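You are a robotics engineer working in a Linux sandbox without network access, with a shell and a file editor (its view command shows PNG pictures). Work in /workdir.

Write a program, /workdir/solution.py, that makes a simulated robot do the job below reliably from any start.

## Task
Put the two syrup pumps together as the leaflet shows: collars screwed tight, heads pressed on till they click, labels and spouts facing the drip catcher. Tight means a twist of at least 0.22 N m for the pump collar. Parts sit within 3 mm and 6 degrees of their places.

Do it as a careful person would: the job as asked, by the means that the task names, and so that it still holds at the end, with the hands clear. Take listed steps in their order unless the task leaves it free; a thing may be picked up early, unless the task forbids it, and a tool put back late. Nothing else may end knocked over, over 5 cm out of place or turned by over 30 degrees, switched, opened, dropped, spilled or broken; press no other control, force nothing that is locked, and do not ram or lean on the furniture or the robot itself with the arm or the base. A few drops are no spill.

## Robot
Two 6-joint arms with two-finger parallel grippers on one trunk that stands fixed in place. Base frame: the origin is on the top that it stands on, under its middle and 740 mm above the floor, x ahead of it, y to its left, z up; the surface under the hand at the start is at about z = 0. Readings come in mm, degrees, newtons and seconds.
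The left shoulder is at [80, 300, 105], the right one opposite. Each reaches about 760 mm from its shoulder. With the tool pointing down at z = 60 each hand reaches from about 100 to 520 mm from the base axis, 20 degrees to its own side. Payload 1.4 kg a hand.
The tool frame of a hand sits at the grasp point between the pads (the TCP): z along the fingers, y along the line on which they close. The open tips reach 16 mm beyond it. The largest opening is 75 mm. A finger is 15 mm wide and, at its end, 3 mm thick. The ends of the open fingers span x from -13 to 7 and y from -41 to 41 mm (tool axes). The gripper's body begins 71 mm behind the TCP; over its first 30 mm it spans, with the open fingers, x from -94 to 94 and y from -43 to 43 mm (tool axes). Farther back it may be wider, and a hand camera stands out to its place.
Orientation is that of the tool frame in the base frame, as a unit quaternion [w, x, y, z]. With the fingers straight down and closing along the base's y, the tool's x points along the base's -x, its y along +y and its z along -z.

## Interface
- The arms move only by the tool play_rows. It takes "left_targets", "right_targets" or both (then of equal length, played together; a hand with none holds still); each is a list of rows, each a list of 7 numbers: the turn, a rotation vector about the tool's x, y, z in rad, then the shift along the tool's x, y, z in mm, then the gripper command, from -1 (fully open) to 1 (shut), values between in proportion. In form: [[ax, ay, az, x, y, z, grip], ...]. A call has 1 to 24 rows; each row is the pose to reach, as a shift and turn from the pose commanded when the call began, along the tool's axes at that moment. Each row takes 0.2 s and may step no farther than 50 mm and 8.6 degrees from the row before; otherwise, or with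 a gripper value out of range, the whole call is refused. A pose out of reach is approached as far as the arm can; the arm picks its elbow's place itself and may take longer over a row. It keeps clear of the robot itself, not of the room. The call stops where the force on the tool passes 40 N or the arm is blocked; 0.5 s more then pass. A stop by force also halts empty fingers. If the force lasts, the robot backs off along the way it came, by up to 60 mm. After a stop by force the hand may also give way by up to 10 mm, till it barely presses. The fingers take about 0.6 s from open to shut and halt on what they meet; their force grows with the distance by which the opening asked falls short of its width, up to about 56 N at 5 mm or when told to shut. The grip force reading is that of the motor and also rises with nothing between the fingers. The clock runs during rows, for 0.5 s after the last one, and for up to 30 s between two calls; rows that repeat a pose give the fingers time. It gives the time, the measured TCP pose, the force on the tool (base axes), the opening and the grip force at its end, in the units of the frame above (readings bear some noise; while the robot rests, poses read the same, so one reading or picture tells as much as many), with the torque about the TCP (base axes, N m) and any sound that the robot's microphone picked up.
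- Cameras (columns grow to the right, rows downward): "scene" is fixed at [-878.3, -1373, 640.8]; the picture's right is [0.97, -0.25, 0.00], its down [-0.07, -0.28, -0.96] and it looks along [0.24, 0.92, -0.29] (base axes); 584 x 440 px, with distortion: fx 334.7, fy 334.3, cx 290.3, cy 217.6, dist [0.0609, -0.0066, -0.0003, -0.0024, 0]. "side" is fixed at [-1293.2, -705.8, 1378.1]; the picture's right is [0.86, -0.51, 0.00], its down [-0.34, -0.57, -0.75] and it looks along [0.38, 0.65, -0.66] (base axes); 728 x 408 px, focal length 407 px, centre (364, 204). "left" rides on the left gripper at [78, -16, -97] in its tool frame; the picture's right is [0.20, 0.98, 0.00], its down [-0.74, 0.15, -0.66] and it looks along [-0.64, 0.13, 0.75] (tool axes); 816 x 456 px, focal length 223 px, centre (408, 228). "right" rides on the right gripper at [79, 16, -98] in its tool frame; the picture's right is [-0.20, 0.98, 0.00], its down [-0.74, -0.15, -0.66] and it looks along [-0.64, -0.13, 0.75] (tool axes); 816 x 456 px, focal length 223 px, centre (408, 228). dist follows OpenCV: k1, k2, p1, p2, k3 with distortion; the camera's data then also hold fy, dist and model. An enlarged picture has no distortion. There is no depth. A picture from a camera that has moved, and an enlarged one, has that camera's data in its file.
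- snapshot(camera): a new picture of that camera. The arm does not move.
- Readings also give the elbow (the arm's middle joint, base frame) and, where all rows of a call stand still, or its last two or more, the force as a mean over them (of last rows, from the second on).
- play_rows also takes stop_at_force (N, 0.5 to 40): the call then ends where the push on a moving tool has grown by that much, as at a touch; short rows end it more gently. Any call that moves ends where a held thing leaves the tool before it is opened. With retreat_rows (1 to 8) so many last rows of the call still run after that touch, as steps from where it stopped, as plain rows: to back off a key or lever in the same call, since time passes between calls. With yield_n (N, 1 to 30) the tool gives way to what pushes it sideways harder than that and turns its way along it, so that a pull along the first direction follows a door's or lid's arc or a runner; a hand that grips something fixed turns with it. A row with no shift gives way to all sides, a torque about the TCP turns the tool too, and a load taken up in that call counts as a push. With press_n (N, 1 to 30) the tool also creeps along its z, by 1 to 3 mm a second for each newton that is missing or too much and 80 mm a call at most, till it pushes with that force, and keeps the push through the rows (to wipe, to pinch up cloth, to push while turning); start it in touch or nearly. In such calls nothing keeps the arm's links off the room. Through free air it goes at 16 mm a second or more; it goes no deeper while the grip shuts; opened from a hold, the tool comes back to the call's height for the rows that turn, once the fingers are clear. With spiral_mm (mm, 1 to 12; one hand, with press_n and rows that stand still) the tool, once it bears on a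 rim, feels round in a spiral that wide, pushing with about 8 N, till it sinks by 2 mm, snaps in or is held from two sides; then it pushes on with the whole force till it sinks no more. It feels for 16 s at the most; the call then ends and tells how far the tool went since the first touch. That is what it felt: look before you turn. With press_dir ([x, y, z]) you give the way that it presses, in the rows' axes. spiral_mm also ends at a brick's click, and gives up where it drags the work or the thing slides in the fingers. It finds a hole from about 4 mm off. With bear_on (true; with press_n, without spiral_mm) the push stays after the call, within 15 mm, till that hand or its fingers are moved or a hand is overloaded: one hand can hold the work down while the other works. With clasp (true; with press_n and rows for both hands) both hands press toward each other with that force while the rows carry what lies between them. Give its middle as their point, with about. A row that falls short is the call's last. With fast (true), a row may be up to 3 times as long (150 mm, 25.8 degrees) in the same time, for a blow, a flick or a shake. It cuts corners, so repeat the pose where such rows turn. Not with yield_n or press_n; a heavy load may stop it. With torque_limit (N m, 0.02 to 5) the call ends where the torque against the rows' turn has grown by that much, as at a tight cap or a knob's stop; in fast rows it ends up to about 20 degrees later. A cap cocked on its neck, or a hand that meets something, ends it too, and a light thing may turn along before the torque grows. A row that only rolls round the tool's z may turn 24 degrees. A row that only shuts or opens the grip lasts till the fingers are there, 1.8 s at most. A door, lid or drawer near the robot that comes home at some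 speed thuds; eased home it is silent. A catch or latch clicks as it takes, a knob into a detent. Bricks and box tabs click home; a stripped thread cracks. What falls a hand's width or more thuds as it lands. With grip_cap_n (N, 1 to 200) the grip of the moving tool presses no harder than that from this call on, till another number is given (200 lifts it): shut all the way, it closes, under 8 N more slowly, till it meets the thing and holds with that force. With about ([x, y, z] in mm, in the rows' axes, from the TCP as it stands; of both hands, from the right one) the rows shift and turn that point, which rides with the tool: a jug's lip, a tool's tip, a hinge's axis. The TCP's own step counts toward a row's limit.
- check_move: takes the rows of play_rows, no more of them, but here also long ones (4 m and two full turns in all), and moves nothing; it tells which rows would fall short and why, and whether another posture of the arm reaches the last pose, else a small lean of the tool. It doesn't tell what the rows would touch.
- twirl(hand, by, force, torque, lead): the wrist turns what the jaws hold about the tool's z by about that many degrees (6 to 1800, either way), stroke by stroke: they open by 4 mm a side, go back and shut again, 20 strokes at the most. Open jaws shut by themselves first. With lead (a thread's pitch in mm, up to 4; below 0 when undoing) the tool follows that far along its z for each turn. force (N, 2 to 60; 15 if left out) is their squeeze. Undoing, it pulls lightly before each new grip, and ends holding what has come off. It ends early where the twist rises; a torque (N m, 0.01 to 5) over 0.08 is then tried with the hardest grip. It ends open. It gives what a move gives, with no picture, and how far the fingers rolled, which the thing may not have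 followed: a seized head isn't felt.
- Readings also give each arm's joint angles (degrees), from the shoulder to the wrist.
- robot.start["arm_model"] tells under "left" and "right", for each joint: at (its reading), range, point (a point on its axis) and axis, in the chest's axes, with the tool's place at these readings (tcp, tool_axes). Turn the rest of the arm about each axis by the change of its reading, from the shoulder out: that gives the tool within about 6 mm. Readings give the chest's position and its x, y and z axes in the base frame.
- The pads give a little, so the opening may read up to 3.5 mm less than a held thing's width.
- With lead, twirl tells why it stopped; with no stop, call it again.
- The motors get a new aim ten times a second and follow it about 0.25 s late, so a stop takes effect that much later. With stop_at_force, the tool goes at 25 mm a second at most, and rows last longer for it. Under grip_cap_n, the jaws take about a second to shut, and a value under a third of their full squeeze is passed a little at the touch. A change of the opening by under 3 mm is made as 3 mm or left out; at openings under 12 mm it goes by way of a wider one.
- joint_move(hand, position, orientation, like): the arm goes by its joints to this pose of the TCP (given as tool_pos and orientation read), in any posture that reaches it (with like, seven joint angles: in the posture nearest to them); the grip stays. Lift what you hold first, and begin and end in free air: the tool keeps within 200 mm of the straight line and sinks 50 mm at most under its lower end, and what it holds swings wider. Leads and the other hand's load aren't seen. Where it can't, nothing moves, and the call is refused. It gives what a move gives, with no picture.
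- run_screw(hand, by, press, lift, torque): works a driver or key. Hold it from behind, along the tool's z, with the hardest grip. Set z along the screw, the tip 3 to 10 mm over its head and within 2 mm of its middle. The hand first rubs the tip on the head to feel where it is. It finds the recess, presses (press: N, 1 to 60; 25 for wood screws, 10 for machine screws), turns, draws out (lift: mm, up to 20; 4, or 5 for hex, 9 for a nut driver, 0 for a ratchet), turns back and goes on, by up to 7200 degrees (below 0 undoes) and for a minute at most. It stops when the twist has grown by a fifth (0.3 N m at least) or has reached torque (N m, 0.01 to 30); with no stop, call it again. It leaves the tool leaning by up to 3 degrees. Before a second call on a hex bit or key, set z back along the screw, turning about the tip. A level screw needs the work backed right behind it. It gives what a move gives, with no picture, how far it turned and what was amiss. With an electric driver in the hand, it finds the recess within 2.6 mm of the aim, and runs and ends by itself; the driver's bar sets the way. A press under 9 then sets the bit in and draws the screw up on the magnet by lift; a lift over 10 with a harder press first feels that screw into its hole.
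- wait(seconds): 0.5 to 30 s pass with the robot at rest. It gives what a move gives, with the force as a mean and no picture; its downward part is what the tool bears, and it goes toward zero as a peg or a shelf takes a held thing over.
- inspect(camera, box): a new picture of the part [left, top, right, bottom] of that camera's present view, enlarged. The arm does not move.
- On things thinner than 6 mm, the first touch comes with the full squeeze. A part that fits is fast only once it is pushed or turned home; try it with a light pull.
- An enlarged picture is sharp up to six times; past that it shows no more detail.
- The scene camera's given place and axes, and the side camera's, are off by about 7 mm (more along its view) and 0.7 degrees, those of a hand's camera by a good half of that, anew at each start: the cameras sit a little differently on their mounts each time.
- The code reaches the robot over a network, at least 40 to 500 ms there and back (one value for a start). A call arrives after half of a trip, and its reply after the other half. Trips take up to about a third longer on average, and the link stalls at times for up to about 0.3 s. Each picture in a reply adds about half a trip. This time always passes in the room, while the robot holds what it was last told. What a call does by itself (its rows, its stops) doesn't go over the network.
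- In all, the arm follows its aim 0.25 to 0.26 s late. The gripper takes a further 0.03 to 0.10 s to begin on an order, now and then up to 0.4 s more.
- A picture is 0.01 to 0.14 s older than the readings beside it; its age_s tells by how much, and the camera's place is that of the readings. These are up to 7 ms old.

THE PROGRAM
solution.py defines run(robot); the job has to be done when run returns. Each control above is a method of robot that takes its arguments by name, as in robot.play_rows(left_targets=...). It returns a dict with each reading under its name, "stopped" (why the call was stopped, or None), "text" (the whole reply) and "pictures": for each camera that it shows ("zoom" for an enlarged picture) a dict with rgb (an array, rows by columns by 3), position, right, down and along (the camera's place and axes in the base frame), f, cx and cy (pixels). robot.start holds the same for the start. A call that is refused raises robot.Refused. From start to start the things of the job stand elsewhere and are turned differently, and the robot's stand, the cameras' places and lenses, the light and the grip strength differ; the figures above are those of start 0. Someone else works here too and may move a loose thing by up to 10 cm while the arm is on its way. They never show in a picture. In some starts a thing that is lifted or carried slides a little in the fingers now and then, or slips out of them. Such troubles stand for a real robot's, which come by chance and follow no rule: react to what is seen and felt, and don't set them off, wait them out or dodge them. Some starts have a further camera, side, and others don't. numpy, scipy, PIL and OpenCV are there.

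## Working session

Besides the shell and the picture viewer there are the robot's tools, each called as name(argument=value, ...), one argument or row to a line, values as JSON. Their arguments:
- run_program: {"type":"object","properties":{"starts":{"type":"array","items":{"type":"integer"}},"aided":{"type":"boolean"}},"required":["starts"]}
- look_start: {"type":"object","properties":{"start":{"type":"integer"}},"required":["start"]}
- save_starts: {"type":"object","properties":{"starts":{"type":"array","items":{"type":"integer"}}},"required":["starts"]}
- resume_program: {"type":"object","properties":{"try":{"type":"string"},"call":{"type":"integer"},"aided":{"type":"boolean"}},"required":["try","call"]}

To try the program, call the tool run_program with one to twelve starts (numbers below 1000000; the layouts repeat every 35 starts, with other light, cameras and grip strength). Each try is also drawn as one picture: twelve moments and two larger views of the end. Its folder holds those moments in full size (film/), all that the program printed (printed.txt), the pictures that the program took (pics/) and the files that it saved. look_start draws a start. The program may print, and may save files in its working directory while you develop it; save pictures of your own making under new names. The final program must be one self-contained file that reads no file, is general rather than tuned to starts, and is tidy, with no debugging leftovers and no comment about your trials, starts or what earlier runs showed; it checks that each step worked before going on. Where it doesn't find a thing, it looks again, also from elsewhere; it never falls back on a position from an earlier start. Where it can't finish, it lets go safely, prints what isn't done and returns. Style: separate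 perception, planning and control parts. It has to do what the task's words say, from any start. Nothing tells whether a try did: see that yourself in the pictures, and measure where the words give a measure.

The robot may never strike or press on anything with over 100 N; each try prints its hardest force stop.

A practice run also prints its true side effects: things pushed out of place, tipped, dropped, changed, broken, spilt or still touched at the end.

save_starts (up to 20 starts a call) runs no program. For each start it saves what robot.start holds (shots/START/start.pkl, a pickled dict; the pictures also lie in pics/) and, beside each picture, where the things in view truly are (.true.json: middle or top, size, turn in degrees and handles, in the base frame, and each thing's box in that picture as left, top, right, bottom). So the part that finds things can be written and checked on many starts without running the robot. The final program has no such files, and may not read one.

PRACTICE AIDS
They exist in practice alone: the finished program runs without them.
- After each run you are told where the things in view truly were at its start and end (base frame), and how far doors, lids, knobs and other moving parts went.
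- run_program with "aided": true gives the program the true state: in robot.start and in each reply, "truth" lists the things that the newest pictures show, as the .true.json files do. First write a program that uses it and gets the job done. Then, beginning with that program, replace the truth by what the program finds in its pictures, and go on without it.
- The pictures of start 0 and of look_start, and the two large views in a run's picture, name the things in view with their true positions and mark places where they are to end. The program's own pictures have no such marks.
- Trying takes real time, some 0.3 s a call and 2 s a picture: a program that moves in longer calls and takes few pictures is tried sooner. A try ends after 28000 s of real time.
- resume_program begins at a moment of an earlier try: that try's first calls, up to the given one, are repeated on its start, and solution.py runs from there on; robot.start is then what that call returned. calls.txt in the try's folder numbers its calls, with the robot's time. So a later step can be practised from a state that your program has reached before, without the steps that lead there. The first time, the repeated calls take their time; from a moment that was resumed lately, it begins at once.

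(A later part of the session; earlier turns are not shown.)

```bash
cd /workdir && cat src/h_grasps.py
```

```text
# ======================================================================================
# Planning: grasps, ways to a part's place, and places to look from
# ======================================================================================

PAD = np.array([-3.0, 0.0, 8.0])
SPARE_OPENING, APPROACH, LIFT, SHOVE_GAP, REGRASP_COST = 16.0, 55.0, 25.0, 14.0, 3.0
EASY_SPOT = np.array([350.0, 0.0, 0.0])
ALL_ROUND, ALL_TILTS = range(0, 360, 15), range(-180, 180, 10)


@dataclass(frozen=True, eq=False)
class Hold:
    """A place where the pads may close on a part, given in a frame on that part.

    The pads' middle is at least at height, and the fingertips reach down to lowest at most. The hand
    comes from any of the turns about the frame's z, tilted from that axis by any of the tilts.
    """
    width: float
    height: float
    lowest: float
    turns: tuple = ALL_ROUND
    tilts: tuple = ALL_TILTS
    offsets: tuple = (0,)
    cost: float = 0.0
    for_fitting: bool = True
    frame: np.ndarray = field(default_factory=pose)


JAR_HOLDS = [Hold(56, 98, 0, (0, 90, 180, 270), range(-30, 100, 10)),
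             Hold(32.2, 0, 121, tilts=range(-30, 100, 10), cost=1.2),
             Hold(56, 72, 0, (0, 90, 180, 270), range(40, 140, 10), cost=0.3, for_fitting=False)]
HOLDS = {
    "catcher": [Hold(53.2, 8, 3.5, (0, 180), range(-30, 50, 10), (-20, 0, 20)),
                Hold(53.2, 8, 3.5, (0, 180), range(-30, 50, 10), (-40, 40), cost=0.5),
                Hold(53.2, 8, 3.5, (0, 180), range(-60, 60, 10), (-62, 62), cost=2.0, for_fitting=False)],
    "brown jar": JAR_HOLDS,
    "honey jar": JAR_HOLDS,
    "barrel": [Hold(32.4, 119.5, 0, tilts=range(-180, 180, 5), offsets=(0, -4)),
               *(Hold(22, height, 0, offsets=(0, -4), cost=1.0, for_fitting=False) for height in (68, 80, 95))],
    "spring": [Hold(14, 0, 14, offsets=(0, -3)), Hold(14, 0, 14, offsets=(-6,), cost=1.5)],
    "plunger": [Hold(8, 0, 50, offsets=(0, -3)), Hold(8, 0, 50, offsets=(-6,), cost=1.5),
                Hold(15.8, 10, 0, offsets=(0, -3), cost=1.0, for_fitting=False)],
    "collar": [Hold(42, 16, 10)],
    "head": [Hold(28, 20, 11, range(0, 360, 10)),
             Hold(18, 4, 0, cost=1.0, for_fitting=False),
             Hold(7.1, 35, 0, tilts=range(40, 140, 10), offsets=(0, -4), cost=1.5, for_fitting=False, frame=SPOUT.frame)],
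}


@dataclass(frozen=True, eq=False)
class Grasp:
    """A tool pose in a part's frame. Grasps of one family differ only by the part's symmetry."""
    pose: np.ndarray
    hold: Hold
    family: int = 0
    cost: float = 0.0


def grasp_pose(height, azimuth, tilt, offset=0.0):
    """The tool pose that puts the pads' middle on a point of a part's x-z plane."""
    return pose(turn(2, azimuth)) @ shift(offset, 0, height) @ pose(turn(1, -np.asarray(tilt)) @ TOOL_DOWN) @ shift(*-PAD)


def tip_depth(tilt):
    """How far the fingertips reach below the pads' middle."""
    return 10 * abs(np.sin(np.radians(tilt))) + 8 * np.cos(np.radians(tilt))


def symmetry(kind):
    """The turn about its z after which a part serves alike; 0 if any turn will do."""
    return 360 if kind in JARS else LOOKS[kind].period


def alike_grasps(kind, grasp):
    return [replace(grasp, pose=pose(turn(2, angle)) @ grasp.pose) for angle in np.arange(0, 360, symmetry(kind) or 7.5)]


@lru_cache(maxsize=None)
def grasps_of(kind):
    """All grasps of a kind in which the hand touches the part with its pads alone."""
    period, families, grasps = symmetry(kind), {}, []
    for hold in HOLDS[kind]:
        shut, room = hand_points(round(hold.width + 1))
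        wide = hand_points(round(hold.width + SPARE_OPENING))[0]
        points = np.vstack([shut] + [wide - (0, 0, back) for back in (0, 12, 24)])
        for azimuth, tilt, offset in itertools.product(hold.turns, hold.tilts, hold.offsets):
            frame = hold.frame @ grasp_pose(max(hold.height, hold.lowest + tip_depth(tilt)), azimuth, tilt, offset)
            if (SHAPES[kind].distance(apply(frame, points)) - np.tile(room, 4) * (points[:, 2] < -70)).min() > -0.3:
                family = families.setdefault((hold, tilt, offset, period and azimuth % period), len(families))
                grasps.append(Grasp(frame, hold, family, hold.cost + abs(offset) / 100))
    return grasps


@dataclass
class Place:
    """Where a part is to rest.

    It is brought down from rise above that and let go at drop above it, by jaws that open by spare.
    """
    pose: np.ndarray
    drop: float = 0.0
    rise: float = LIFT
    final: bool = False
    spare: float = SPARE_OPENING


@dataclass
class Move:
    """One carrying of a part: with which hand and grasp, and to which place.

    If that place is in mid-air, onward is the move with which the other hand takes over.
    """
    hand: str
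    grasp: Grasp
    place: Place
    onward: "Move" = None


def lift_to_free(scene, thing):
    """How far a thing has to be lifted straight up to be out of whatever it is in."""
    for lift in np.arange(LIFT, 180, 10):
        lifted = Body(thing.shape, moved(thing.pose, UP * (lift - 8)))
        if all(max(overlap(lifted, other), overlap(other, lifted)) < 0.5 for other in scene.others(thing)):
            break
    return lift


def posture_cost(hand, joints):
    """How unwelcome postures are: near a joint's end, stretched, in the wrist's dead point or loose at the shoulder."""
    slack = 1 - ramp(np.abs(gravity_torques(hand, np.nan_to_num(joints))[..., 1]), 0.6, 1.5)
    return (3 * (1 - ramp(joint_margin(joints), 2, 14)) ** 2 + 2 * (1 - ramp(joints[..., 2], 24, 50)) ** 2
            + 3 * ramp(np.abs(joints[..., 4] - 90), 50, 88) ** 2 + 0.5 * slack)


def crowding_cost(space, joints):
    """How unwelcome postures (N, stations, 6) are for their nearness to things and to the table."""
    least, lowest = (values.reshape(joints.shape[:2]).min(1) for values in space.survey(joints.reshape(-1, 6), 12.0))
    cost = 4 * (1 - ramp(least, 0, 12)) ** 2 + 7 * (1 - ramp(lowest, -2, 4)) ** 2
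    return np.where((least > 0.8) & (lowest > -2), cost, np.inf)


def station_costs(space, stations):
    """How unwelcome sequences (N, stations) of tool poses are; infinite where one can't be followed."""
    joints, costs = space.postures(stations), np.full(len(stations), np.inf)
    smooth = np.abs(joints - joints[:, :1]).max((1, 2)) < 50
    if smooth.any():
        costs[smooth] = posture_cost(space.model.hand, joints[smooth]).max(1) + crowding_cost(space, joints[smooth])
    return costs


def dislike(hand, grasps, shunned):
    """For grasp poses: an added cost for being like those of some moves that went wrong."""
    gaps = [norm(difference(grasps, move.grasp.pose)) for move in shunned if move.hand == hand]
    return sum(4 * np.exp(-(gap / 30) ** 2) for gap in gaps)


def hidden_from(eyes, point, occluders):
    """Which eyes can't see a point."""
    probes = point + (eyes[:, None] - point) * np.linspace(0.1, 1, 24)[:, None]
    near = [other for other in occluders if norm(other.middle - point) < other.shape.radius + 300]
    return np.any([np.zeros(len(eyes), bool)] + [other.distance(probes).min(1) < 1 for other in near], 0)


def can_share(shape, giving, taking):
    """Whether the hand of one move can see and grip a part while the hand of another holds it."""
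    bodies = [Body(HAND_CAMERA, giving.grasp.pose)] + [
        body for spare in (0, SPARE_OPENING) for body in hand_bodies(giving.grasp.pose, giving.grasp.hold.width + spare)]
    points, room = hand_points(round(taking.grasp.hold.width + SPARE_OPENING))
    stations = [taking.grasp.pose @ shift(z=-back) for back in (0, APPROACH / 2, APPROACH)]
    eyes = (np.array(stations) @ CAMERA_MOUNT[taking.hand])[:, :3, 3]
    return (all((body.distance(apply(station, points)) - 3 * room).min() > 6 for station in stations for body in bodies)
            and not hidden_from(eyes, shape.middle, bodies).any())


class Planner:
    """Chooses how to bring one thing to its place, by way of free spots on the table or the other hand if need be."""

    def __init__(self, scene, models, thing, grasps=None):
        self.scene, self.models, self.thing = scene, models, thing
        self.grasps, self.obstacles = grasps or grasps_of(thing.kind), scene.obstacles(thing)
        self.frames = np.array([grasp.pose for grasp in self.grasps])
        self.families = np.array([grasp.family for grasp in self.grasps])
        self.widths = np.array([grasp.hold.width for grasp in self.grasps])

    def costs(self, place, hand, slant=0.27):
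        """For each grasp: the cost of gripping, or letting go of, the thing at a place.

        The line on which the jaws close may be off the level by an angle whose sine is slant.
        """
        tools = moved(place.pose @ self.frames, (0, 0, place.drop))
        stations = np.stack([tools, tools @ shift(z=-APPROACH / 2), tools @ shift(z=-APPROACH),
                             moved(tools, (0, 0, place.rise - place.drop))], 1)
        usable = (np.abs(tools[:, 2, 1]) < slant) & (tools[:, 2, 2] < 0.3) & (joint_margin(joint_angles(hand, tools)) > -3)
        usable &= [grasp.hold.for_fitting or not place.final for grasp in self.grasps]
        costs = np.full(len(tools), np.inf)
        for width in np.unique(self.widths[usable]):
            space = Space(self.models[hand], self.obstacles, width + place.spare, floor=-99.0)
            index = np.flatnonzero(usable & (self.widths == width))
            costs[index] = station_costs(space, stations[index])
        index = np.flatnonzero(np.isfinite(costs))
        if not place.final:
            eyes = (stations[index, 2] @ CAMERA_MOUNT[hand])[:, :3, 3]
            occluders = [other for other in self.scene.others(self.thing) if other.kind != "drainer"]
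            costs[index] += 2.0 * hidden_from(eyes, apply(place.pose, self.thing.shape.middle), occluders)
        return costs + 3 * np.abs(tools[:, 2, 1]) + 0.4 * (1 + tools[:, 2, 2])

    def _options(self, place, shunned=()):
        """For each hand and family: the least cost at a place, and the grasp that has it."""
        least = np.full((2, self.families.max() + 1), np.inf)
        which = np.zeros(least.shape, int)
        for row, hand in enumerate(HANDS):
            costs = self.costs(place, hand) + [grasp.cost / 2 for grasp in self.grasps] + dislike(hand, self.frames, shunned)
            for index in np.argsort(-costs):
                least[row, self.families[index]], which[row, self.families[index]] = costs[index], index
        return least, which

    def free_spots(self, any_way_up=False):
        """Resting places for the thing with room around them, in no order."""
        kind, (low, high) = self.thing.kind, self.scene.extent
        for _ in range(3000):
            tilt = RANDOM.choice(LOOKS[kind].tilts) if any_way_up else LOOKS[kind].tilts[0]
            body = Body(self.thing.shape, resting(kind, tilt, *RANDOM.uniform(low, high), RANDOM.uniform(0, 360)))
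            if all(other.distance(body.points[::4]).min() > 24 for other in self.obstacles
                   if norm(other.middle - body.middle) < other.shape.radius + body.shape.radius + 24):
                yield Place(body.pose)

    def best_tool(self, place, hand):
        """Of the planner's grasps, the tool pose that suits a place best, or None."""
        costs = np.minimum(self.costs(place, hand), 5 + self.costs(replace(place, drop=place.drop + 4), hand, 0.42))
        return place.pose @ self.frames[np.argmin(costs)] if np.isfinite(costs).any() else None

    def _move(self, start, end, place):
        total = start[0] + end[0]
        row, family = np.unravel_index(np.argmin(total), total.shape)
        taken, left = self.grasps[start[1][row, family]], self.grasps[end[1][row, family]]
        return total.min(), Move(HANDS[row], taken, replace(place, pose=place.pose @ left.pose @ inverse(taken.pose)))

    def _start(self, lift):
        sunk = min(self.thing.points[:, 2].min(), 0.0)
        return Place(moved(self.thing.pose, UP * -sunk), rise=lift)

    def _meeting(self, giving, taking):
        """The cost and the pose of the best place in mid-air for the hands of two moves to meet."""
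        frames = pose(Rotation.random(3000, RANDOM).as_matrix(), RANDOM.uniform((150, -160, 150), (460, 160, 400), (3000, 3)))
        for move in (giving, taking):
            frames = frames[joint_margin(joint_angles(move.hand, frames @ move.grasp.pose)) > 10]
        frames = frames[:30]
        if not len(frames):
            return np.inf, None
        costs, postures = frames[:, 2, 3] / 300, []
        for move in (giving, taking):
            space = Space(self.models[move.hand], self.obstacles, move.grasp.hold.width + SPARE_OPENING)
            stations = np.stack([frames @ move.grasp.pose @ shift(z=-back) for back in (0, APPROACH)], 1)
            postures.append(space.postures(stations))
            costs += np.where(space.clearance(postures[-1]).min(1) > PATH_MARGIN, station_costs(space, stations), np.inf)
        for k in np.argsort(costs)[:np.isfinite(costs).sum()]:
            giver = link_bodies(giving.hand, postures[0][k, 0])
            if Space(self.models[taking.hand], giver, FULL_OPENING).clearance(postures[1][k]).min() > PATH_MARGIN:
                return costs[k], frames[k]
        return np.inf, None

    def _passing(self, shunned, places):
        """The cost and the move of the best way to one of some places on which the thing passes from hand to hand."""
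        start, ways = self._start(lift_to_free(self.scene, self.thing)), []
        extra = np.array([grasp.cost for grasp in self.grasps])
        firsts = {hand: self.costs(start, hand) + extra + dislike(hand, self.frames, shunned) for hand in HANDS}
        for place in places:
            for taker, least in zip(HANDS, self._options(place)[0]):
                totals = firsts[OTHER[taker]][:, None] + least[self.families]
                pairs = np.argwhere(np.isfinite(totals) & (self.frames[:, :3, 2] @ self.frames[:, :3, 2].T < 0.2))
                order = np.argsort(totals[tuple(pairs.T)] + RANDOM.uniform(0, 4, len(pairs)))
                for first, second in pairs[order[:250]]:
                    giving, taking = Move(OTHER[taker], self.grasps[first], start), Move(taker, self.grasps[second], place)
                    if can_share(self.thing.shape, giving, taking):
                        cost, frame = self._meeting(giving, taking)
                        if np.isfinite(cost):
                            move = replace(giving, place=Place(frame, rise=0.0), onward=taking)
                            ways.append((cost + totals[first, second], move))
            if ways:
                break
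        return min(ways, key=lambda way: way[0], default=(np.inf, None))

    def nudge(self, goal, shunned):
        """The best move that shifts the thing to a nearby pose without lifting it, or None."""
        end = Place(goal, rise=0.0, final=True)
        cost, move = self._move(self._options(self._start(0.0), shunned), self._options(end), end)
        return move if np.isfinite(cost) else None

    def can_reach(self, place):
        return np.isfinite(self._options(place)[0]).any()

    def next_move(self, goal, shunned):
        """The first move of the cheapest way to the goal, or None. The like of shunned moves is avoided.

        A jar whose label hasn't been seen is first put on a free spot, and so is a thing that no way leads on from.
        """
        start, end = self._options(self._start(lift_to_free(self.scene, self.thing)), shunned), self._options(goal)
        if np.isinf(start[0]).all():
            return None
        is_jar, stops = self.thing.kind in JARS, []
        best = (np.inf, None) if is_jar and not self.thing.label_known else self._move(start, end, goal)
        for count, spot in enumerate(self.free_spots()):
            if count == 25 and np.isinf(best[0]) and not is_jar:
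                best = self._passing(shunned, [goal] + [stop[1].place for stop in stops if np.isfinite(stop[3])][:4])
                if best[1]:
                    break
            if best[0] < start[0].min() + end[0].min() + REGRASP_COST + count / 12 or count > 120:
                break
            options = self._options(spot)
            (before, move), after = self._move(start, options, spot), (options[0] + end[0]).min()
            before += norm((spot.pose - self.thing.pose)[:2, 3]) / 500
            ways = [(before + after + REGRASP_COST, move)]
            for other_before, other_move, other_options, other_after in stops:
                between = (options[0] + other_options[0]).min() + 2 * REGRASP_COST
                ways += [(before + between + other_after, move), (other_before + between + after, other_move)]
            best = min([best] + ways, key=lambda way: way[0])
            stops.append((before, move, options, after))
        if np.isinf(best[0]):
            spots = itertools.islice(self.free_spots(self.thing.is_tumbled), 60)
            best = min([best] + [self._move(start, self._options(spot), spot) for spot in spots], key=lambda way: way[0])
        return best[1] if np.isfinite(best[0]) else None

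    def freeing_push(self):
        """For a thing that can't be gripped where it is: the frame along whose y to push it, and how far; or None."""
        thing, options = self.thing, []
        points, frame = thing.points[::3], self._start(LIFT).pose
        centre = np.append(points[:, :2].mean(0), max(points[:, 2].min(), 0) + 3.5)
        for heading, length in itertools.product(range(0, 360, 20), (30, 70)):
            ahead = turn(2, heading)[:, 1]
            swept = points + np.linspace(0, length, 8)[:, None, None] * ahead
            room = np.min([other.distance(swept).min(1) for other in self.obstacles], 0)
            if room.min() > min(room[0] - 1, 8):
                behind = centre - np.arange(150)[:, None] * ahead
                near = np.min([thing.distance(behind + UP * rise) for rise in (0, 8, 16)], 0) < SHOVE_GAP
                way = upright(*behind[np.flatnonzero(near).max(initial=0)], heading)
                cost = min(self._options(Place(moved(frame, ahead * length)))[0].min(), 20)
                options.append((cost + norm(centre + ahead * length - EASY_SPOT) / 200, way, length))
        for _, way, length in sorted(options, key=lambda option: option[0]):
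            if best_shove(self.scene, self.models, thing, way, length + SHOVE_GAP):
                return way, length
        return None

    def can_carry(self, move):
        """Whether there is a way from where the thing rests to the place of a move."""
        space = Space(self.models[move.hand], self.obstacles, move.grasp.hold.width,
                      Body(self.thing.shape, inverse(move.grasp.pose)), keep_level=self.thing.is_standing_jar)
        ends = np.array([moved(self.thing.pose, UP * lift_to_free(self.scene, self.thing)),
                         moved(move.place.pose, UP * move.place.rise)])
        joints = space.model.motor_angles(ends @ move.grasp.pose)
        return np.isfinite(joints).all() and space.route(*joints) is not None


def best_stroke(models, obstacles, collar, shunned):
    """For turning a collar clockwise: a move with the first grasp, and the angle that it can sweep from there."""
    hold, azimuths, options = HOLDS["collar"][0], np.arange(0, 360, 6), []
    for hand, tilt in itertools.product(HANDS, range(-20, 80, 10)):
        grasps = grasp_pose(max(hold.height, hold.lowest + tip_depth(tilt)), azimuths, tilt)
        tools = collar.pose @ grasps
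        space = Space(models[hand], obstacles, hold.width + SPARE_OPENING)
        costs = station_costs(space, np.stack([tools, tools @ shift(z=-APPROACH)], 1)) + dislike(hand, grasps, shunned)
        joints = space.postures(tools)
        for first in np.flatnonzero(np.isfinite(costs)):
            for count in range(3, 24):
                swept = (first - np.arange(count + 1)) % len(azimuths)
                if not np.abs(np.diff(joints[swept], axis=0)).max() < 20:
                    break
                options.append((costs[swept].max() + 40 / count, hand, grasps[first], 6.0 * count))
    cost, hand, grasp, angle = min(options, key=lambda option: option[0], default=(np.inf, None, None, None))
    return (Move(hand, Grasp(grasp, hold), Place(collar.pose)), angle) if np.isfinite(cost) else None


def best_shove(scene, models, thing, start, length):
    """For pushing a thing along the y of a frame with the shut fingertips: the hand and its first tool pose."""
    tools = np.array([start @ grasp_pose(tip_depth(tilt), azimuth, tilt)
                      for azimuth in ALL_ROUND for tilt in range(-30, 70, 10)])
    before = np.stack([tools, tools @ shift(z=-APPROACH), moved(tools, (0, 0, LIFT))], 1)
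    pushing = np.stack([tools, moved(tools, start[:3, 1] * length)], 1)
    costs = np.array([station_costs(Space(models[hand], scene.obstacles(), 0.0), before)
                      + station_costs(Space(models[hand], scene.obstacles(thing), 0.0), pushing) for hand in HANDS])
    costs += 0.8 * (1 + tools[:, 2, 2]) + 2 * (1 - np.abs(tools[:, :3, 1] @ start[:3, 1]))
    row, index = np.unravel_index(np.argmin(costs), costs.shape)
    return (HANDS[row], tools[index]) if np.isfinite(costs[row, index]) else None


def viewpoints(space, start, point, occluders, facing=None, distance=200.0, elevations=(20, 70)):
    """Postures from which the camera shows a point, the most convenient first.

    facing is a level direction from the point toward the camera, if that matters.
    """
    count, hand = 1500, space.model.hand
    azimuth = RANDOM.uniform(0, 360, count) if facing is None else (
        np.degrees(np.arctan2(facing[1], facing[0])) + RANDOM.uniform(-60, 60, count))
    sight = (turn(2, azimuth) @ turn(1, -90 - RANDOM.uniform(*elevations, count)) @ turn(2, RANDOM.uniform(0, 360, count)))
    off_middle = turn(1, RANDOM.uniform(-25, 25, count)) @ turn(0, -RANDOM.uniform(14, 26, count))
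    cameras = pose(sight @ off_middle, point - sight[..., 2] * distance * RANDOM.uniform(0.85, 1.3, (count, 1)))
    joints = space.postures(cameras @ inverse(space.model.mount()))
    keep = np.flatnonzero(np.isfinite(joints).all(1))
    keep = keep[~hidden_from(cameras[keep, :3, 3], point, occluders)]
    keep = keep[space.clearance(joints[keep]) > 20]
    costs = posture_cost(hand, joints[keep]) + np.abs(joints[keep] - start).max(1) / 80
    if facing is not None:
        costs += 4 * (1 + unit(sight[keep, :2, 2]) @ facing[:2])
    return [(costs[k], joints[keep[k]]) for k in np.argsort(costs)[:6]]
```

```bash
cd /workdir && cat src/f_scene.py && cat src/d_fitting.py
```

```text
# ======================================================================================
# Perception: the things on the table
# ======================================================================================

JARS = ("brown jar", "honey jar")
LEAST_SHARE = 0.68


@dataclass(eq=False)
class Thing(Body):
    """A body of a known kind.

    fitted: it has reached its place in the assembly. label_known: its frame has the label on the -y side.
    unproven: it was found in a search for things lying any way up, and no close-up has shown it since.
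    """
    kind: str
    fitted: bool = False
    label_known: bool = False
    unproven: bool = False

    @property
    def is_tumbled(self):
        return abs(lean_of(self.pose) - LOOKS[self.kind].tilts[0]) > 10

    @property
    def is_standing_jar(self):
        return self.kind in JARS and not self.is_tumbled


def heading_axes(frame):
    """Axes whose z is vertical and whose x is the level direction across the frame's z."""
    across = np.cross(UP, frame[:3, 2]) if 20 < lean_of(frame) < 160 else frame[:3, 0] * (1, 1, 0)
    return np.column_stack([unit(across), np.cross(UP, unit(across)), UP])


def loose_freedom(thing, spread, height, lean):
    """Likely motions of a thing that rests near its pose: spread and height in mm, lean in degrees."""
    lying, is_round = 20 < lean_of(thing.pose) < 160, LOOKS[thing.kind].period == 0
    spin = 0.0 if is_round and not lying else min(np.degrees(1.3 * spread / thing.shape.radius), 10)
    return freedom([lean, 0.0 if is_round and lying else lean, spin], [spread, spread, height], heading_axes(thing.pose))


def held_freedom(tool, looseness):
    """Likely motions of a thing between the pads: mainly those that leave it flat against them."""
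    return freedom([looseness ** 0.6, 2.5 * looseness, looseness ** 0.6],
                   [1.2 * looseness, 0.6 * looseness ** 0.3, 1.2 * looseness], tool[:3, :3])


def overturned(thing):
    """The thing turned upside down in its place."""
    return replace(thing, pose=thing.pose @ displaced(shift(), thing.shape.middle, np.array([180.0, 0, 0, 0, 0, 0])))


def likeliest(thing, fits, view, lean):
    """The fit to believe, of a first one and some bolder ones. A spring seen from its side is judged by its turns."""
    favour = 0.03
    if thing.kind == "spring" and abs(unit(thing.middle - view.eye) @ thing.pose[:3, 2]) < 0.8:
        fits, favour = [fit_coil(fit, view, lean) for fit in fits], 0.01
    return max(fits, key=lambda fit: (fit.shown, fit.support + favour * (fit is fits[0])))


def overlap(first, second):
    """How deep the first body reaches into the second, taken without its hollows."""
    if norm(first.middle - second.middle) > first.shape.radius + second.shape.radius:
        return 0.0
    points = apply(inverse(second.pose), np.vstack([first.points, first.middle]))
    return -min(solid.distance(points).min() for solid in second.shape.solids)


def nearest_views(views, body, count):
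    showing = [view for view in views if view.inside(*view.project(body.middle), border=-20)]
    return sorted(showing, key=lambda view: norm(view.eye - body.middle) / view.focal)[:count]


def label_votes(jar, views, occluders):
    """For each of a jar's four sides: how much of it the views show, and how much of that shows a label's edge."""
    spots = np.array([[(x, LABEL[0, 1], edge + way * step) for x in np.linspace(-15, 15, 8)
                       for edge, way in ((LABEL[0, 2], 1), (LABEL[2, 2], -1))] for step in (5.0, -6.0)])
    votes = np.zeros((4, 2))
    for side, view in itertools.product(range(4), views):
        frame = jar.pose @ pose(turn(2, 90 * side))
        points = apply(frame, spots.reshape(-1, 3))
        pixels, depth = view.project(points)
        seen = view.inside(pixels, depth)
        for other in (*view.own_hand(), *view.robot, *occluders):
            seen[seen] = ~other.hides(points[seen], view.eye, 3.0)
        seen, facing = seen.reshape(2, -1).all(0), -frame[:3, 1] @ unit(view.eye - points.mean(0))
        if facing > 0.15 and seen.sum() > 3:
            column, row = np.round(pixels.reshape(2, -1, 2)[:, seen]).astype(int).transpose(2, 0, 1)
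            within, beside = smoothed(view, 1)[row, column, 2] + 6
            weight = seen.mean() * min(facing * view.focal / depth.mean() * 4, 1) ** 2
            votes[side] += weight * np.array([1, np.mean(within > 1.6 * beside)])
    return votes


def bore_is_empty(barrel, view):
    """Whether the black floor of a barrel's bore shows in its full width from above; a spring hides its edge."""
    ticks = np.arange(-15, 15, 0.2)
    floor = np.stack(np.meshgrid(ticks, ticks, [BORE_FLOOR]), -1)[:, :, 0]
    pixels = np.float32(view.project(apply(barrel.pose, floor))[0])
    bright = np.log(cv2.remap(smoothed(view, 2), pixels, None, cv2.INTER_LINEAR, borderValue=(255,) * 3).mean(-1) + 8)
    dark = ndimage.binary_opening(bright < np.percentile(bright, 2) + 0.3, iterations=6)
    width = 2 * 0.2 * cv2.minEnclosingCircle(np.float32(np.argwhere(dark)))[1] if dark.any() else 0.0
    note('floor width %.1f' % width)
    return width > 13.3


class Scene:
    """All that is known to be on the table.

    lost: things whose places aren't known any more. unsure: regions to keep out of till they are found.
    phantoms: things that wide views seemed to show, but close-ups didn't.
    """

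    def __init__(self):
        self.things, self.lost, self.unsure, self.phantoms = [], [], [], []
        self.clutter, self.extent = None, None

    def of(self, *kinds):
        return [thing for thing in self.things if thing.kind in kinds]

    def others(self, *things):
        return [other for other in self.things if other not in things]

    def obstacles(self, *without):
        return self.others(*without) + ROBOT_BASE + self.unsure + ([self.clutter] if self.clutter else [])

    def missing(self):
        return [kind for kind in ("stand", *HOLDS) if len(self.of(kind)) < LOOKS[kind].count]

    def move(self, thing, frame):
        """Gives a thing a new pose; what has been fitted to the stand goes along with it."""
        for part in self.things if thing.kind == "stand" else ():
            if part.fitted:
                part.pose = frame @ inverse(thing.pose) @ part.pose
        thing.pose = frame

    def forget(self, thing):
        if thing in self.things:
            self.things.remove(thing)
            self.lost.append(thing)

    def disbelieve(self, thing):
        self.phantoms.append(replace(thing))
        self.forget(thing)

    def _add(self, found):
        """Takes in a thing that was found, as one that had been lost if there is one of its kind."""
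        for thing in [thing for thing in self.lost if thing.kind == found.kind][:1]:
            self.lost.remove(thing)
            self.move(thing, found.pose)
            found, thing.label_known, thing.unproven = thing, False, found.unproven
        self.things.append(found)
        if self.clutter:
            local = Body(found.shape, inverse(self.clutter.pose) @ found.pose)
            self.clutter.shape = self.clutter.shape.without([local])

    def evidence(self, views, area=WORK_AREA):
        evidence = Evidence(views, self.of("leaflet", *JARS), area)
        for thing in self.things:
            evidence.explain(thing)
        return evidence

    def _guesses(self, kind, evidence, tilts):
        guesses = [guess for tilt in tilts for guess in evidence.candidates(kind, tilt, 4 + 3 * LOOKS[kind].count)]
        if kind == "plunger":
            sockets = [drainer.pose @ shift(DRAINER_SOCKET_X, 0, DRAINER_FLOOR) for drainer in self.of("drainer")]
            guesses = [(0.5, socket) for socket in sockets] + [
                guess for guess in guesses if all(norm((guess[1] - socket)[:2, 3]) > 20 for socket in sockets)]
        return [(score, Thing(SHAPES[kind], frame, kind)) for score, frame in sorted(guesses, key=lambda guess: -guess[0])]

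    def _refined(self, guess, views, any_way_up):
        """The guess fitted to the views, and its support as a share of what is usual."""
        look, views = LOOKS[guess.kind], nearest_views(views, guess, 9)
        height, lean = {"barrel": (4, 5), "head": (5, 3)}.get(guess.kind, (2.5, 0.3))
        if any_way_up and guess.kind in HOLDS and guess.kind != "spring":
            height, lean = height + RANDOM.uniform(0, 6), lean + RANDOM.uniform(0, 9)
        for spread, needed in ((np.clip(guess.shape.radius / 10, 4, 12), 0.55), (3, 0)):
            fit = fit_pose(guess, loose_freedom(guess, spread, height, lean), views, self.things, most=100)
            guess, support = replace(guess, pose=fit.pose), fit.support / look.support * (fit.seen > 30)
            if support < needed:
                break
        letdowns = sum(other.kind == guess.kind and norm(other.middle - guess.middle) < 20 for other in self.phantoms)
        return replace(guess, unproven=any_way_up and guess.kind in HOLDS), support - 0.25 * letdowns

    def _has_room(self, thing, others):
        nested = (("plunger", "drainer"), ("drainer", "plunger"))
        return all(overlap(thing, other) < 4 and norm(thing.middle - other.middle) > 10 for other in others
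                   if (thing.kind, other.kind) not in nested and not (thing.kind == "stand" and other.fitted))

    def _best_apart(self, found, count):
        """The best of the found things that leave room for each other and for the known ones."""
        chosen = []
        for _, support, thing in sorted(found, key=lambda entry: -entry[0]):
            if support > LEAST_SHARE and len(chosen) < count and self._has_room(thing, self.things + [c for _, c in chosen]):
                chosen.append((support, thing))
        return chosen

    def _search(self, kind, evidence, views, any_way_up):
        """Adds the things of a kind that are missing, as far as the views show them."""
        look, missing, found = LOOKS[kind], LOOKS[kind].count - len(self.of(kind)), []
        guesses = self._guesses(kind, evidence, look.tilts if any_way_up else look.tilts[:1])
        for attempt, share in enumerate((0, 1 / 2, 1 / 4, 3 / 4, 0, 1 / 2)):
            for score, guess in guesses:
                spin = share * (720 if guess.is_tumbled and kind in JARS else look.period)
                jitter = RANDOM.normal(size=6) * (0, 0, 3, 2, 2, 0) * attempt + (0, 0, spin, 0, 0, 0)
                pivot = guess.pose[:3, 3] if kind == "head" else guess.middle
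                thing, support = self._refined(replace(guess, pose=displaced(guess.pose, pivot, jitter)), views, any_way_up)
                found.append((support + 0.6 * score, support, thing))
            chosen = self._best_apart(found, missing)
            sure = [thing for support, thing in chosen if support > 1]
            if kind == "leaflet" or (len(sure) == missing and kind not in JARS):
                break
            guesses = guesses[:1] if sure and kind in JARS else [
                (score, guess) for score, guess in guesses if score > 0.5 * guesses[0][0]
                and all(norm(guess.middle - thing.middle) > thing.shape.radius for thing in sure)]
        for _, thing in chosen:
            note('found %s s%.2f lean %.0f at %s' % (kind, _, lean_of(thing.pose), thing.middle))
            self._add(thing)
            evidence.explain(thing)

    def take_stock(self, kinds, views, area=WORK_AREA, any_way_up=False):
        """Searches the views for the things of some kinds that are missing."""
        evidence = self.evidence(views, area)
        for kind in kinds:
            if len(self.of(kind)) < LOOKS[kind].count:
                self._search(kind, evidence, views, any_way_up)

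    def _is_gone(self, thing, views):
        fit = fit_pose(thing, loose_freedom(thing, 3, 2.5, 1.5), nearest_views(views, thing, 6), self.others(thing), most=100)
        return fit.seen > 50 and fit.support < 0.8 * LOOKS[thing.kind].support

    def update(self, views, area):
        """Brings what is known of an area up to date with new views."""
        doubted = [thing for thing in self.of(*list(LOOKS)[1:]) if not thing.fitted
                   and (np.clip(thing.middle[:2], *area) == thing.middle[:2]).all() and self._is_gone(thing, views)]
        for thing in doubted:
            self.forget(thing)
        note('doubted %s' % [thing.kind for thing in doubted])
        self.take_stock(list(LOOKS)[1:], views, area, any_way_up=True)
        for thing in doubted:
            if thing in self.lost and self._has_room(thing, self.things):
                self.lost.remove(thing)
                self.things.append(thing)
        for jar in self.of(*JARS):
            self.face_label(jar, views)
        self.unsure = []

    def face_label(self, jar, views):
        """Turns a jar's frame so that the label is on its -y side; tells whether that side is known."""
        if not jar.label_known:
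            seen, labelled = label_votes(jar, views, self.others(jar)).T
            scores = np.minimum(seen, 1.5) * (labelled / (seen + 1e-6) - 0.45)
            second, first = np.argsort(scores)[-2:]
            note('label %s %s %s' % (jar.kind, seen, labelled))
            if scores[first] - scores[second] > 0.3:
                jar.pose, jar.label_known = jar.pose @ pose(turn(2, 90 * first)), True
        return jar.label_known

    def table_level(self, views):
        """How high some views place the feet of the known things."""
        fits = [fit_pose(thing, loose_freedom(thing, 3, 3, 0.3), nearest_views(views, thing, 6), self.others(thing))
                for thing in self.of(*JARS, "drainer", "stand", "catcher")]
        return np.median([0.0] + [fit.pose[2, 3] for fit in fits if fit.support > 0.35 and fit.seen > 100])

    def map_the_rest(self, views):
        """Notes what else lies about, and how far the parts are spread over the table."""
        self.clutter = self.evidence(views).clutter()
        places = np.array([thing.middle[:2] for thing in self.things if thing.kind in HOLDS] + [[150, 0], [400, 0]])
        self.extent = np.array([[120, places[:, 1].min()], [min(places[:, 0].max(), 520), places[:, 1].max()]])
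# ======================================================================================
# Perception: measuring a pose by the edges in pictures
# ======================================================================================

RANDOM = np.random.default_rng(0)
FAIR_SUPPORT, GOOD_SUPPORT, HELD_SUPPORT = 0.42, 0.6, 0.68


@dataclass
class Fit:
    """A measured pose, the share of its edges that the pictures show, and how many were in sight."""
    pose: np.ndarray
    support: float
    seen: int

    @property
    def shown(self):
        return self.seen > 20 and self.support > FAIR_SUPPORT

    @property
    def refuted(self):
        return self.seen > 60 and self.support < 0.75 * FAIR_SUPPORT


def freedom(turns, shifts, axes=np.eye(3)):
    """Columns of likely turns (degrees) and shifts (mm) about and along the given axes."""
    columns = np.kron(np.eye(2), axes) * np.concatenate([turns, shifts])
    return columns[:, norm(columns.T) > 0]


def displaced(frame, pivot, motion):
    return shift(*pivot) @ small_motion(motion) @ shift(*-pivot) @ frame


def smoothed(view, step):
    octave = int(max(np.round(np.log2(step)), 0))
    if octave not in view.cache:
        view.cache[octave] = cv2.GaussianBlur(view.rgb, (0, 0), 0.7 * 2 ** octave)
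    return view.cache[octave].astype(np.float32)


def edges_across(view, pixels, across, step, count=5):
    """Offsets (pixels) and strengths of the clearest picture edges along lines across the given points."""
    ticks, along = np.arange(-18, 19) * step, across[:, ::-1] * (1, -1)
    picture = smoothed(view, step)
    line = pixels[:, None] + ticks[:, None] * across[:, None]
    colours = np.array([cv2.remap(picture, (line + k * 1.6 * max(step, 1) * along[:, None]).astype(np.float32), None,
                                  cv2.INTER_LINEAR, borderMode=cv2.BORDER_REPLICATE) for k in (-1, 0, 1)])
    slopes = (colours[:, :, 2:] - colours[:, :, :-2]) / min(step, 1)
    slope = norm(slopes.mean(0))
    clarity = slope * (slope / (norm(slopes).mean(0) + 1e-6)) ** 2 / (colours[1, :, 1:-1].mean(-1) + 50)
    before, here, after = slope[:, :-2], slope[:, 1:-1], slope[:, 2:]
    strengths = np.where((here > before) & (here >= after), 1 - 1 / (1 + (clarity[:, 1:-1] / 0.09) ** 2), 0)
    offsets = ticks[2:-2] + step * np.clip((before - after) / (2 * (before + after - 2 * here) - 1e-6), -1, 1)
    best = np.argsort(-strengths * (1 - 0.3 * np.abs(ticks[2:-2]) / ticks[-1]), axis=1)[:, :count]
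    return np.take_along_axis(offsets, best, 1), np.take_along_axis(strengths, best, 1)


def visible_edges(view, body, occluders, most):
    """Edge points of the body that the view should show: places, pixels, pixel normals and pixels per mm."""
    scale = view.focal / max(view.project(body.middle)[1], 60.0)
    points, ways = body.shape.edges(apply(inverse(body.pose), view.eye), 3.0 / scale)
    points, ways = apply(body.pose, points), ways @ body.pose[:3, :3].T
    pixels, depth = view.project(points)
    along = view.project(points + ways)[0] - pixels
    keep = np.flatnonzero(view.inside(pixels, depth, 4.0) & (norm(along) > 0.15 * view.focal / np.maximum(depth, 1)))
    keep = keep[::len(keep) // (2 * most) + 1]
    for other, margin in [(other, 0.5) for other in view.own_hand()] + [(body, -0.35)] + [
            (other, -0.35) for other in occluders]:
        keep = keep[~other.hides(points[keep], view.eye, margin)]
    return points[keep], pixels[keep], unit(along[keep])[:, ::-1] * (1, -1), view.focal / depth[keep]


def edge_clues(view, body, pivot, motions, share, occluders, most):
    """For the body's edge points: pixels moved per motion, nearby picture edges, and the noise to expect."""
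    points, pixels, across, scale = visible_edges(view, body, occluders, most)
    if len(points) < 6:
        return None
    travel = np.cross(np.radians(motions[:3].T)[:, None], points - pivot) + motions[3:].T[:, None]
    rates = ((view.project(points + 0.01 * travel)[0] - pixels) * across).sum(-1).T / 0.01
    step = max(0.6, (2.5 * share * np.percentile(norm(rates), 90) + 3) / 16)
    offsets, strengths = edges_across(view, pixels, across, step)
    noise = np.maximum(np.hypot(0.55, 0.2 * scale), 0.7 * step)
    return rates / noise[:, None], offsets / noise[:, None], strengths, np.full(len(points), 1 / (2 + len(points) / 40))


def best_state(state, share, rates, offsets, strengths, weights):
    """The motion, near the given one, that lays most edge points on picture edges."""
    strengths = strengths / (1 + 0.15 * strengths.sum(1, keepdims=True))

    def matches(steps, width):
        misses = offsets - (steps @ rates.T)[..., None]
        return misses, strengths * np.exp(-0.5 * (misses / width) ** 2)

    def scores(steps, likeness):
        return np.log(0.12 + likeness) @ weights - 0.5 * ((state + steps) ** 2).sum(1)

    ticks = np.arange(-30.0, 31.0)
    table = (strengths[:, None] * np.exp(-0.5 * ((offsets[:, None] - ticks[:, None]) / 2.0) ** 2)).sum(-1)
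    steps = RANDOM.normal(size=(int(40 + 900 * share), len(state))) * share * 1.1
    steps[0] = 0
    cells = np.clip(np.round(steps @ rates.T).astype(int) + 30, 0, 60)
    steps = steps[np.argsort(-scores(steps, table[np.arange(len(table)), cells]))[:int(6 + 20 * share)]]
    products = (rates[:, :, None] * rates[:, None]).reshape(len(rates), -1)
    for width in (2.5, 2.0, 2.0, 1.5, 1.5, 1.2, 1.0, 1.0, 1.0, 1.0):
        misses, likeness = matches(steps, width)
        pull = likeness / (0.12 + likeness.sum(-1, keepdims=True)) * weights[:, None] / width ** 2
        stiffness = (pull.sum(-1) @ products).reshape(-1, len(state), len(state)) + np.eye(len(state))
        force = (pull * misses).sum(-1) @ rates - state - steps
        steps = steps + 1.4 * np.linalg.solve(stiffness, force[..., None])[..., 0]
    return state + steps[np.argmax(scores(steps, matches(steps, 1.0)[1].sum(-1)))]


def fit_pose(body, motions, views, occluders=(), pivot=None, most=200):
    """Moves the body, within the given likely motions, till its edges lie on those of the views."""
    pivot = body.middle if pivot is None else pivot
    occluders = [other for other in occluders if norm(other.middle - body.middle) < other.shape.radius + 260]
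    doubt = (np.radians(norm(motions[:3].T)) * body.shape.radius + norm(motions[3:].T)).max()
    shares = [1.0] + [0.3 ** k for k in range(1, 5) if doubt * 0.3 ** (k - 1) > 0.8] + [0.0]
    state = np.zeros(motions.shape[1])
    for share in shares:
        trial = Body(body.shape, displaced(body.pose, pivot, motions @ state))
        clues = [edge_clues(view, trial, pivot, motions, share, occluders, most) for view in views]
        if not any(clues):
            return Fit(body.pose, 0.0, 0)
        rates, offsets, strengths, weights = (np.concatenate(part) for part in zip(*filter(None, clues)))
        before, state = state, best_state(state, share, rates, offsets, strengths, weights)
    misses = offsets - (rates @ (state - before))[:, None]
    shown = (strengths * np.exp(-0.5 * (misses / 1.3) ** 2)).max(1)
    return Fit(displaced(body.pose, pivot, motions @ state), float(np.average(shown, weights=weights)), len(shown))


def wire_contrast(view, frames):
    """For poses of a spring: how clearly the view shows both edges of the wire of its middle turns."""
    turns = np.linspace(-3.5, 3.5, 98)
    wire = np.column_stack([turn(2, 360 * turns)[:, :2, 0] * COIL_RADIUS, SPRING_TOP / 2 + COIL_PITCH * turns])
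    pixels, depth = view.project(wire @ frames[:, :3, :3].transpose(0, 2, 1) + frames[:, None, :3, 3])
    across = unit(np.gradient(pixels, axis=1))[..., ::-1] * (1, -1) * (view.focal / depth)[..., None]
    picture, contrast = np.log(smoothed(view, 1) + 30), 0.0
    for edge in (-WIRE_RADIUS, WIRE_RADIUS):
        before, after = (cv2.remap(picture, np.float32(pixels + across * (edge + step)), None, cv2.INTER_LINEAR,
                                   borderMode=cv2.BORDER_REPLICATE) for step in (-0.17, 0.17))
        contrast += np.minimum(norm(after - before), 0.5).mean(1)
    return contrast


def fit_coil(fit, view, lean):
    """A spring's fit corrected by the spacing of its turns, which tells its distance, and judged by how they show."""
    middle = apply(fit.pose, UP * SPRING_TOP / 2)
    sight = unit(middle - view.eye)
    side = unit(np.cross(fit.pose[:3, 2], sight))
    motions = freedom([lean, 0.0, 1.0], [0.4, 0.0, 7.0], np.column_stack([side, np.cross(sight, side), sight]))
    states = RANDOM.uniform(-1, 1, (5000, 5))
    for spread in np.geomspace(0.15, 0.01, 9):
        frames = displaced(fit.pose, middle, states[:, 1:] @ motions.T) @ pose(turn(2, 180 * states[:, 0]))
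        scores = wire_contrast(view, frames) - 0.004 * (states[:, 1:] ** 2).sum(1)
        best = np.argsort(-scores)[:20]
        states = np.repeat(states[best], 20, 0) + RANDOM.normal(size=(400, 5)) * spread * (0.5, 1, 2, 2, 1)
    frame = frames[best[0]] @ pose(turn(2, -yaw_of(inverse(fit.pose) @ frames[best[0]])))
    return Fit(frame, 0.17 * fit.support + 0.95 * scores.max(), fit.seen)
```

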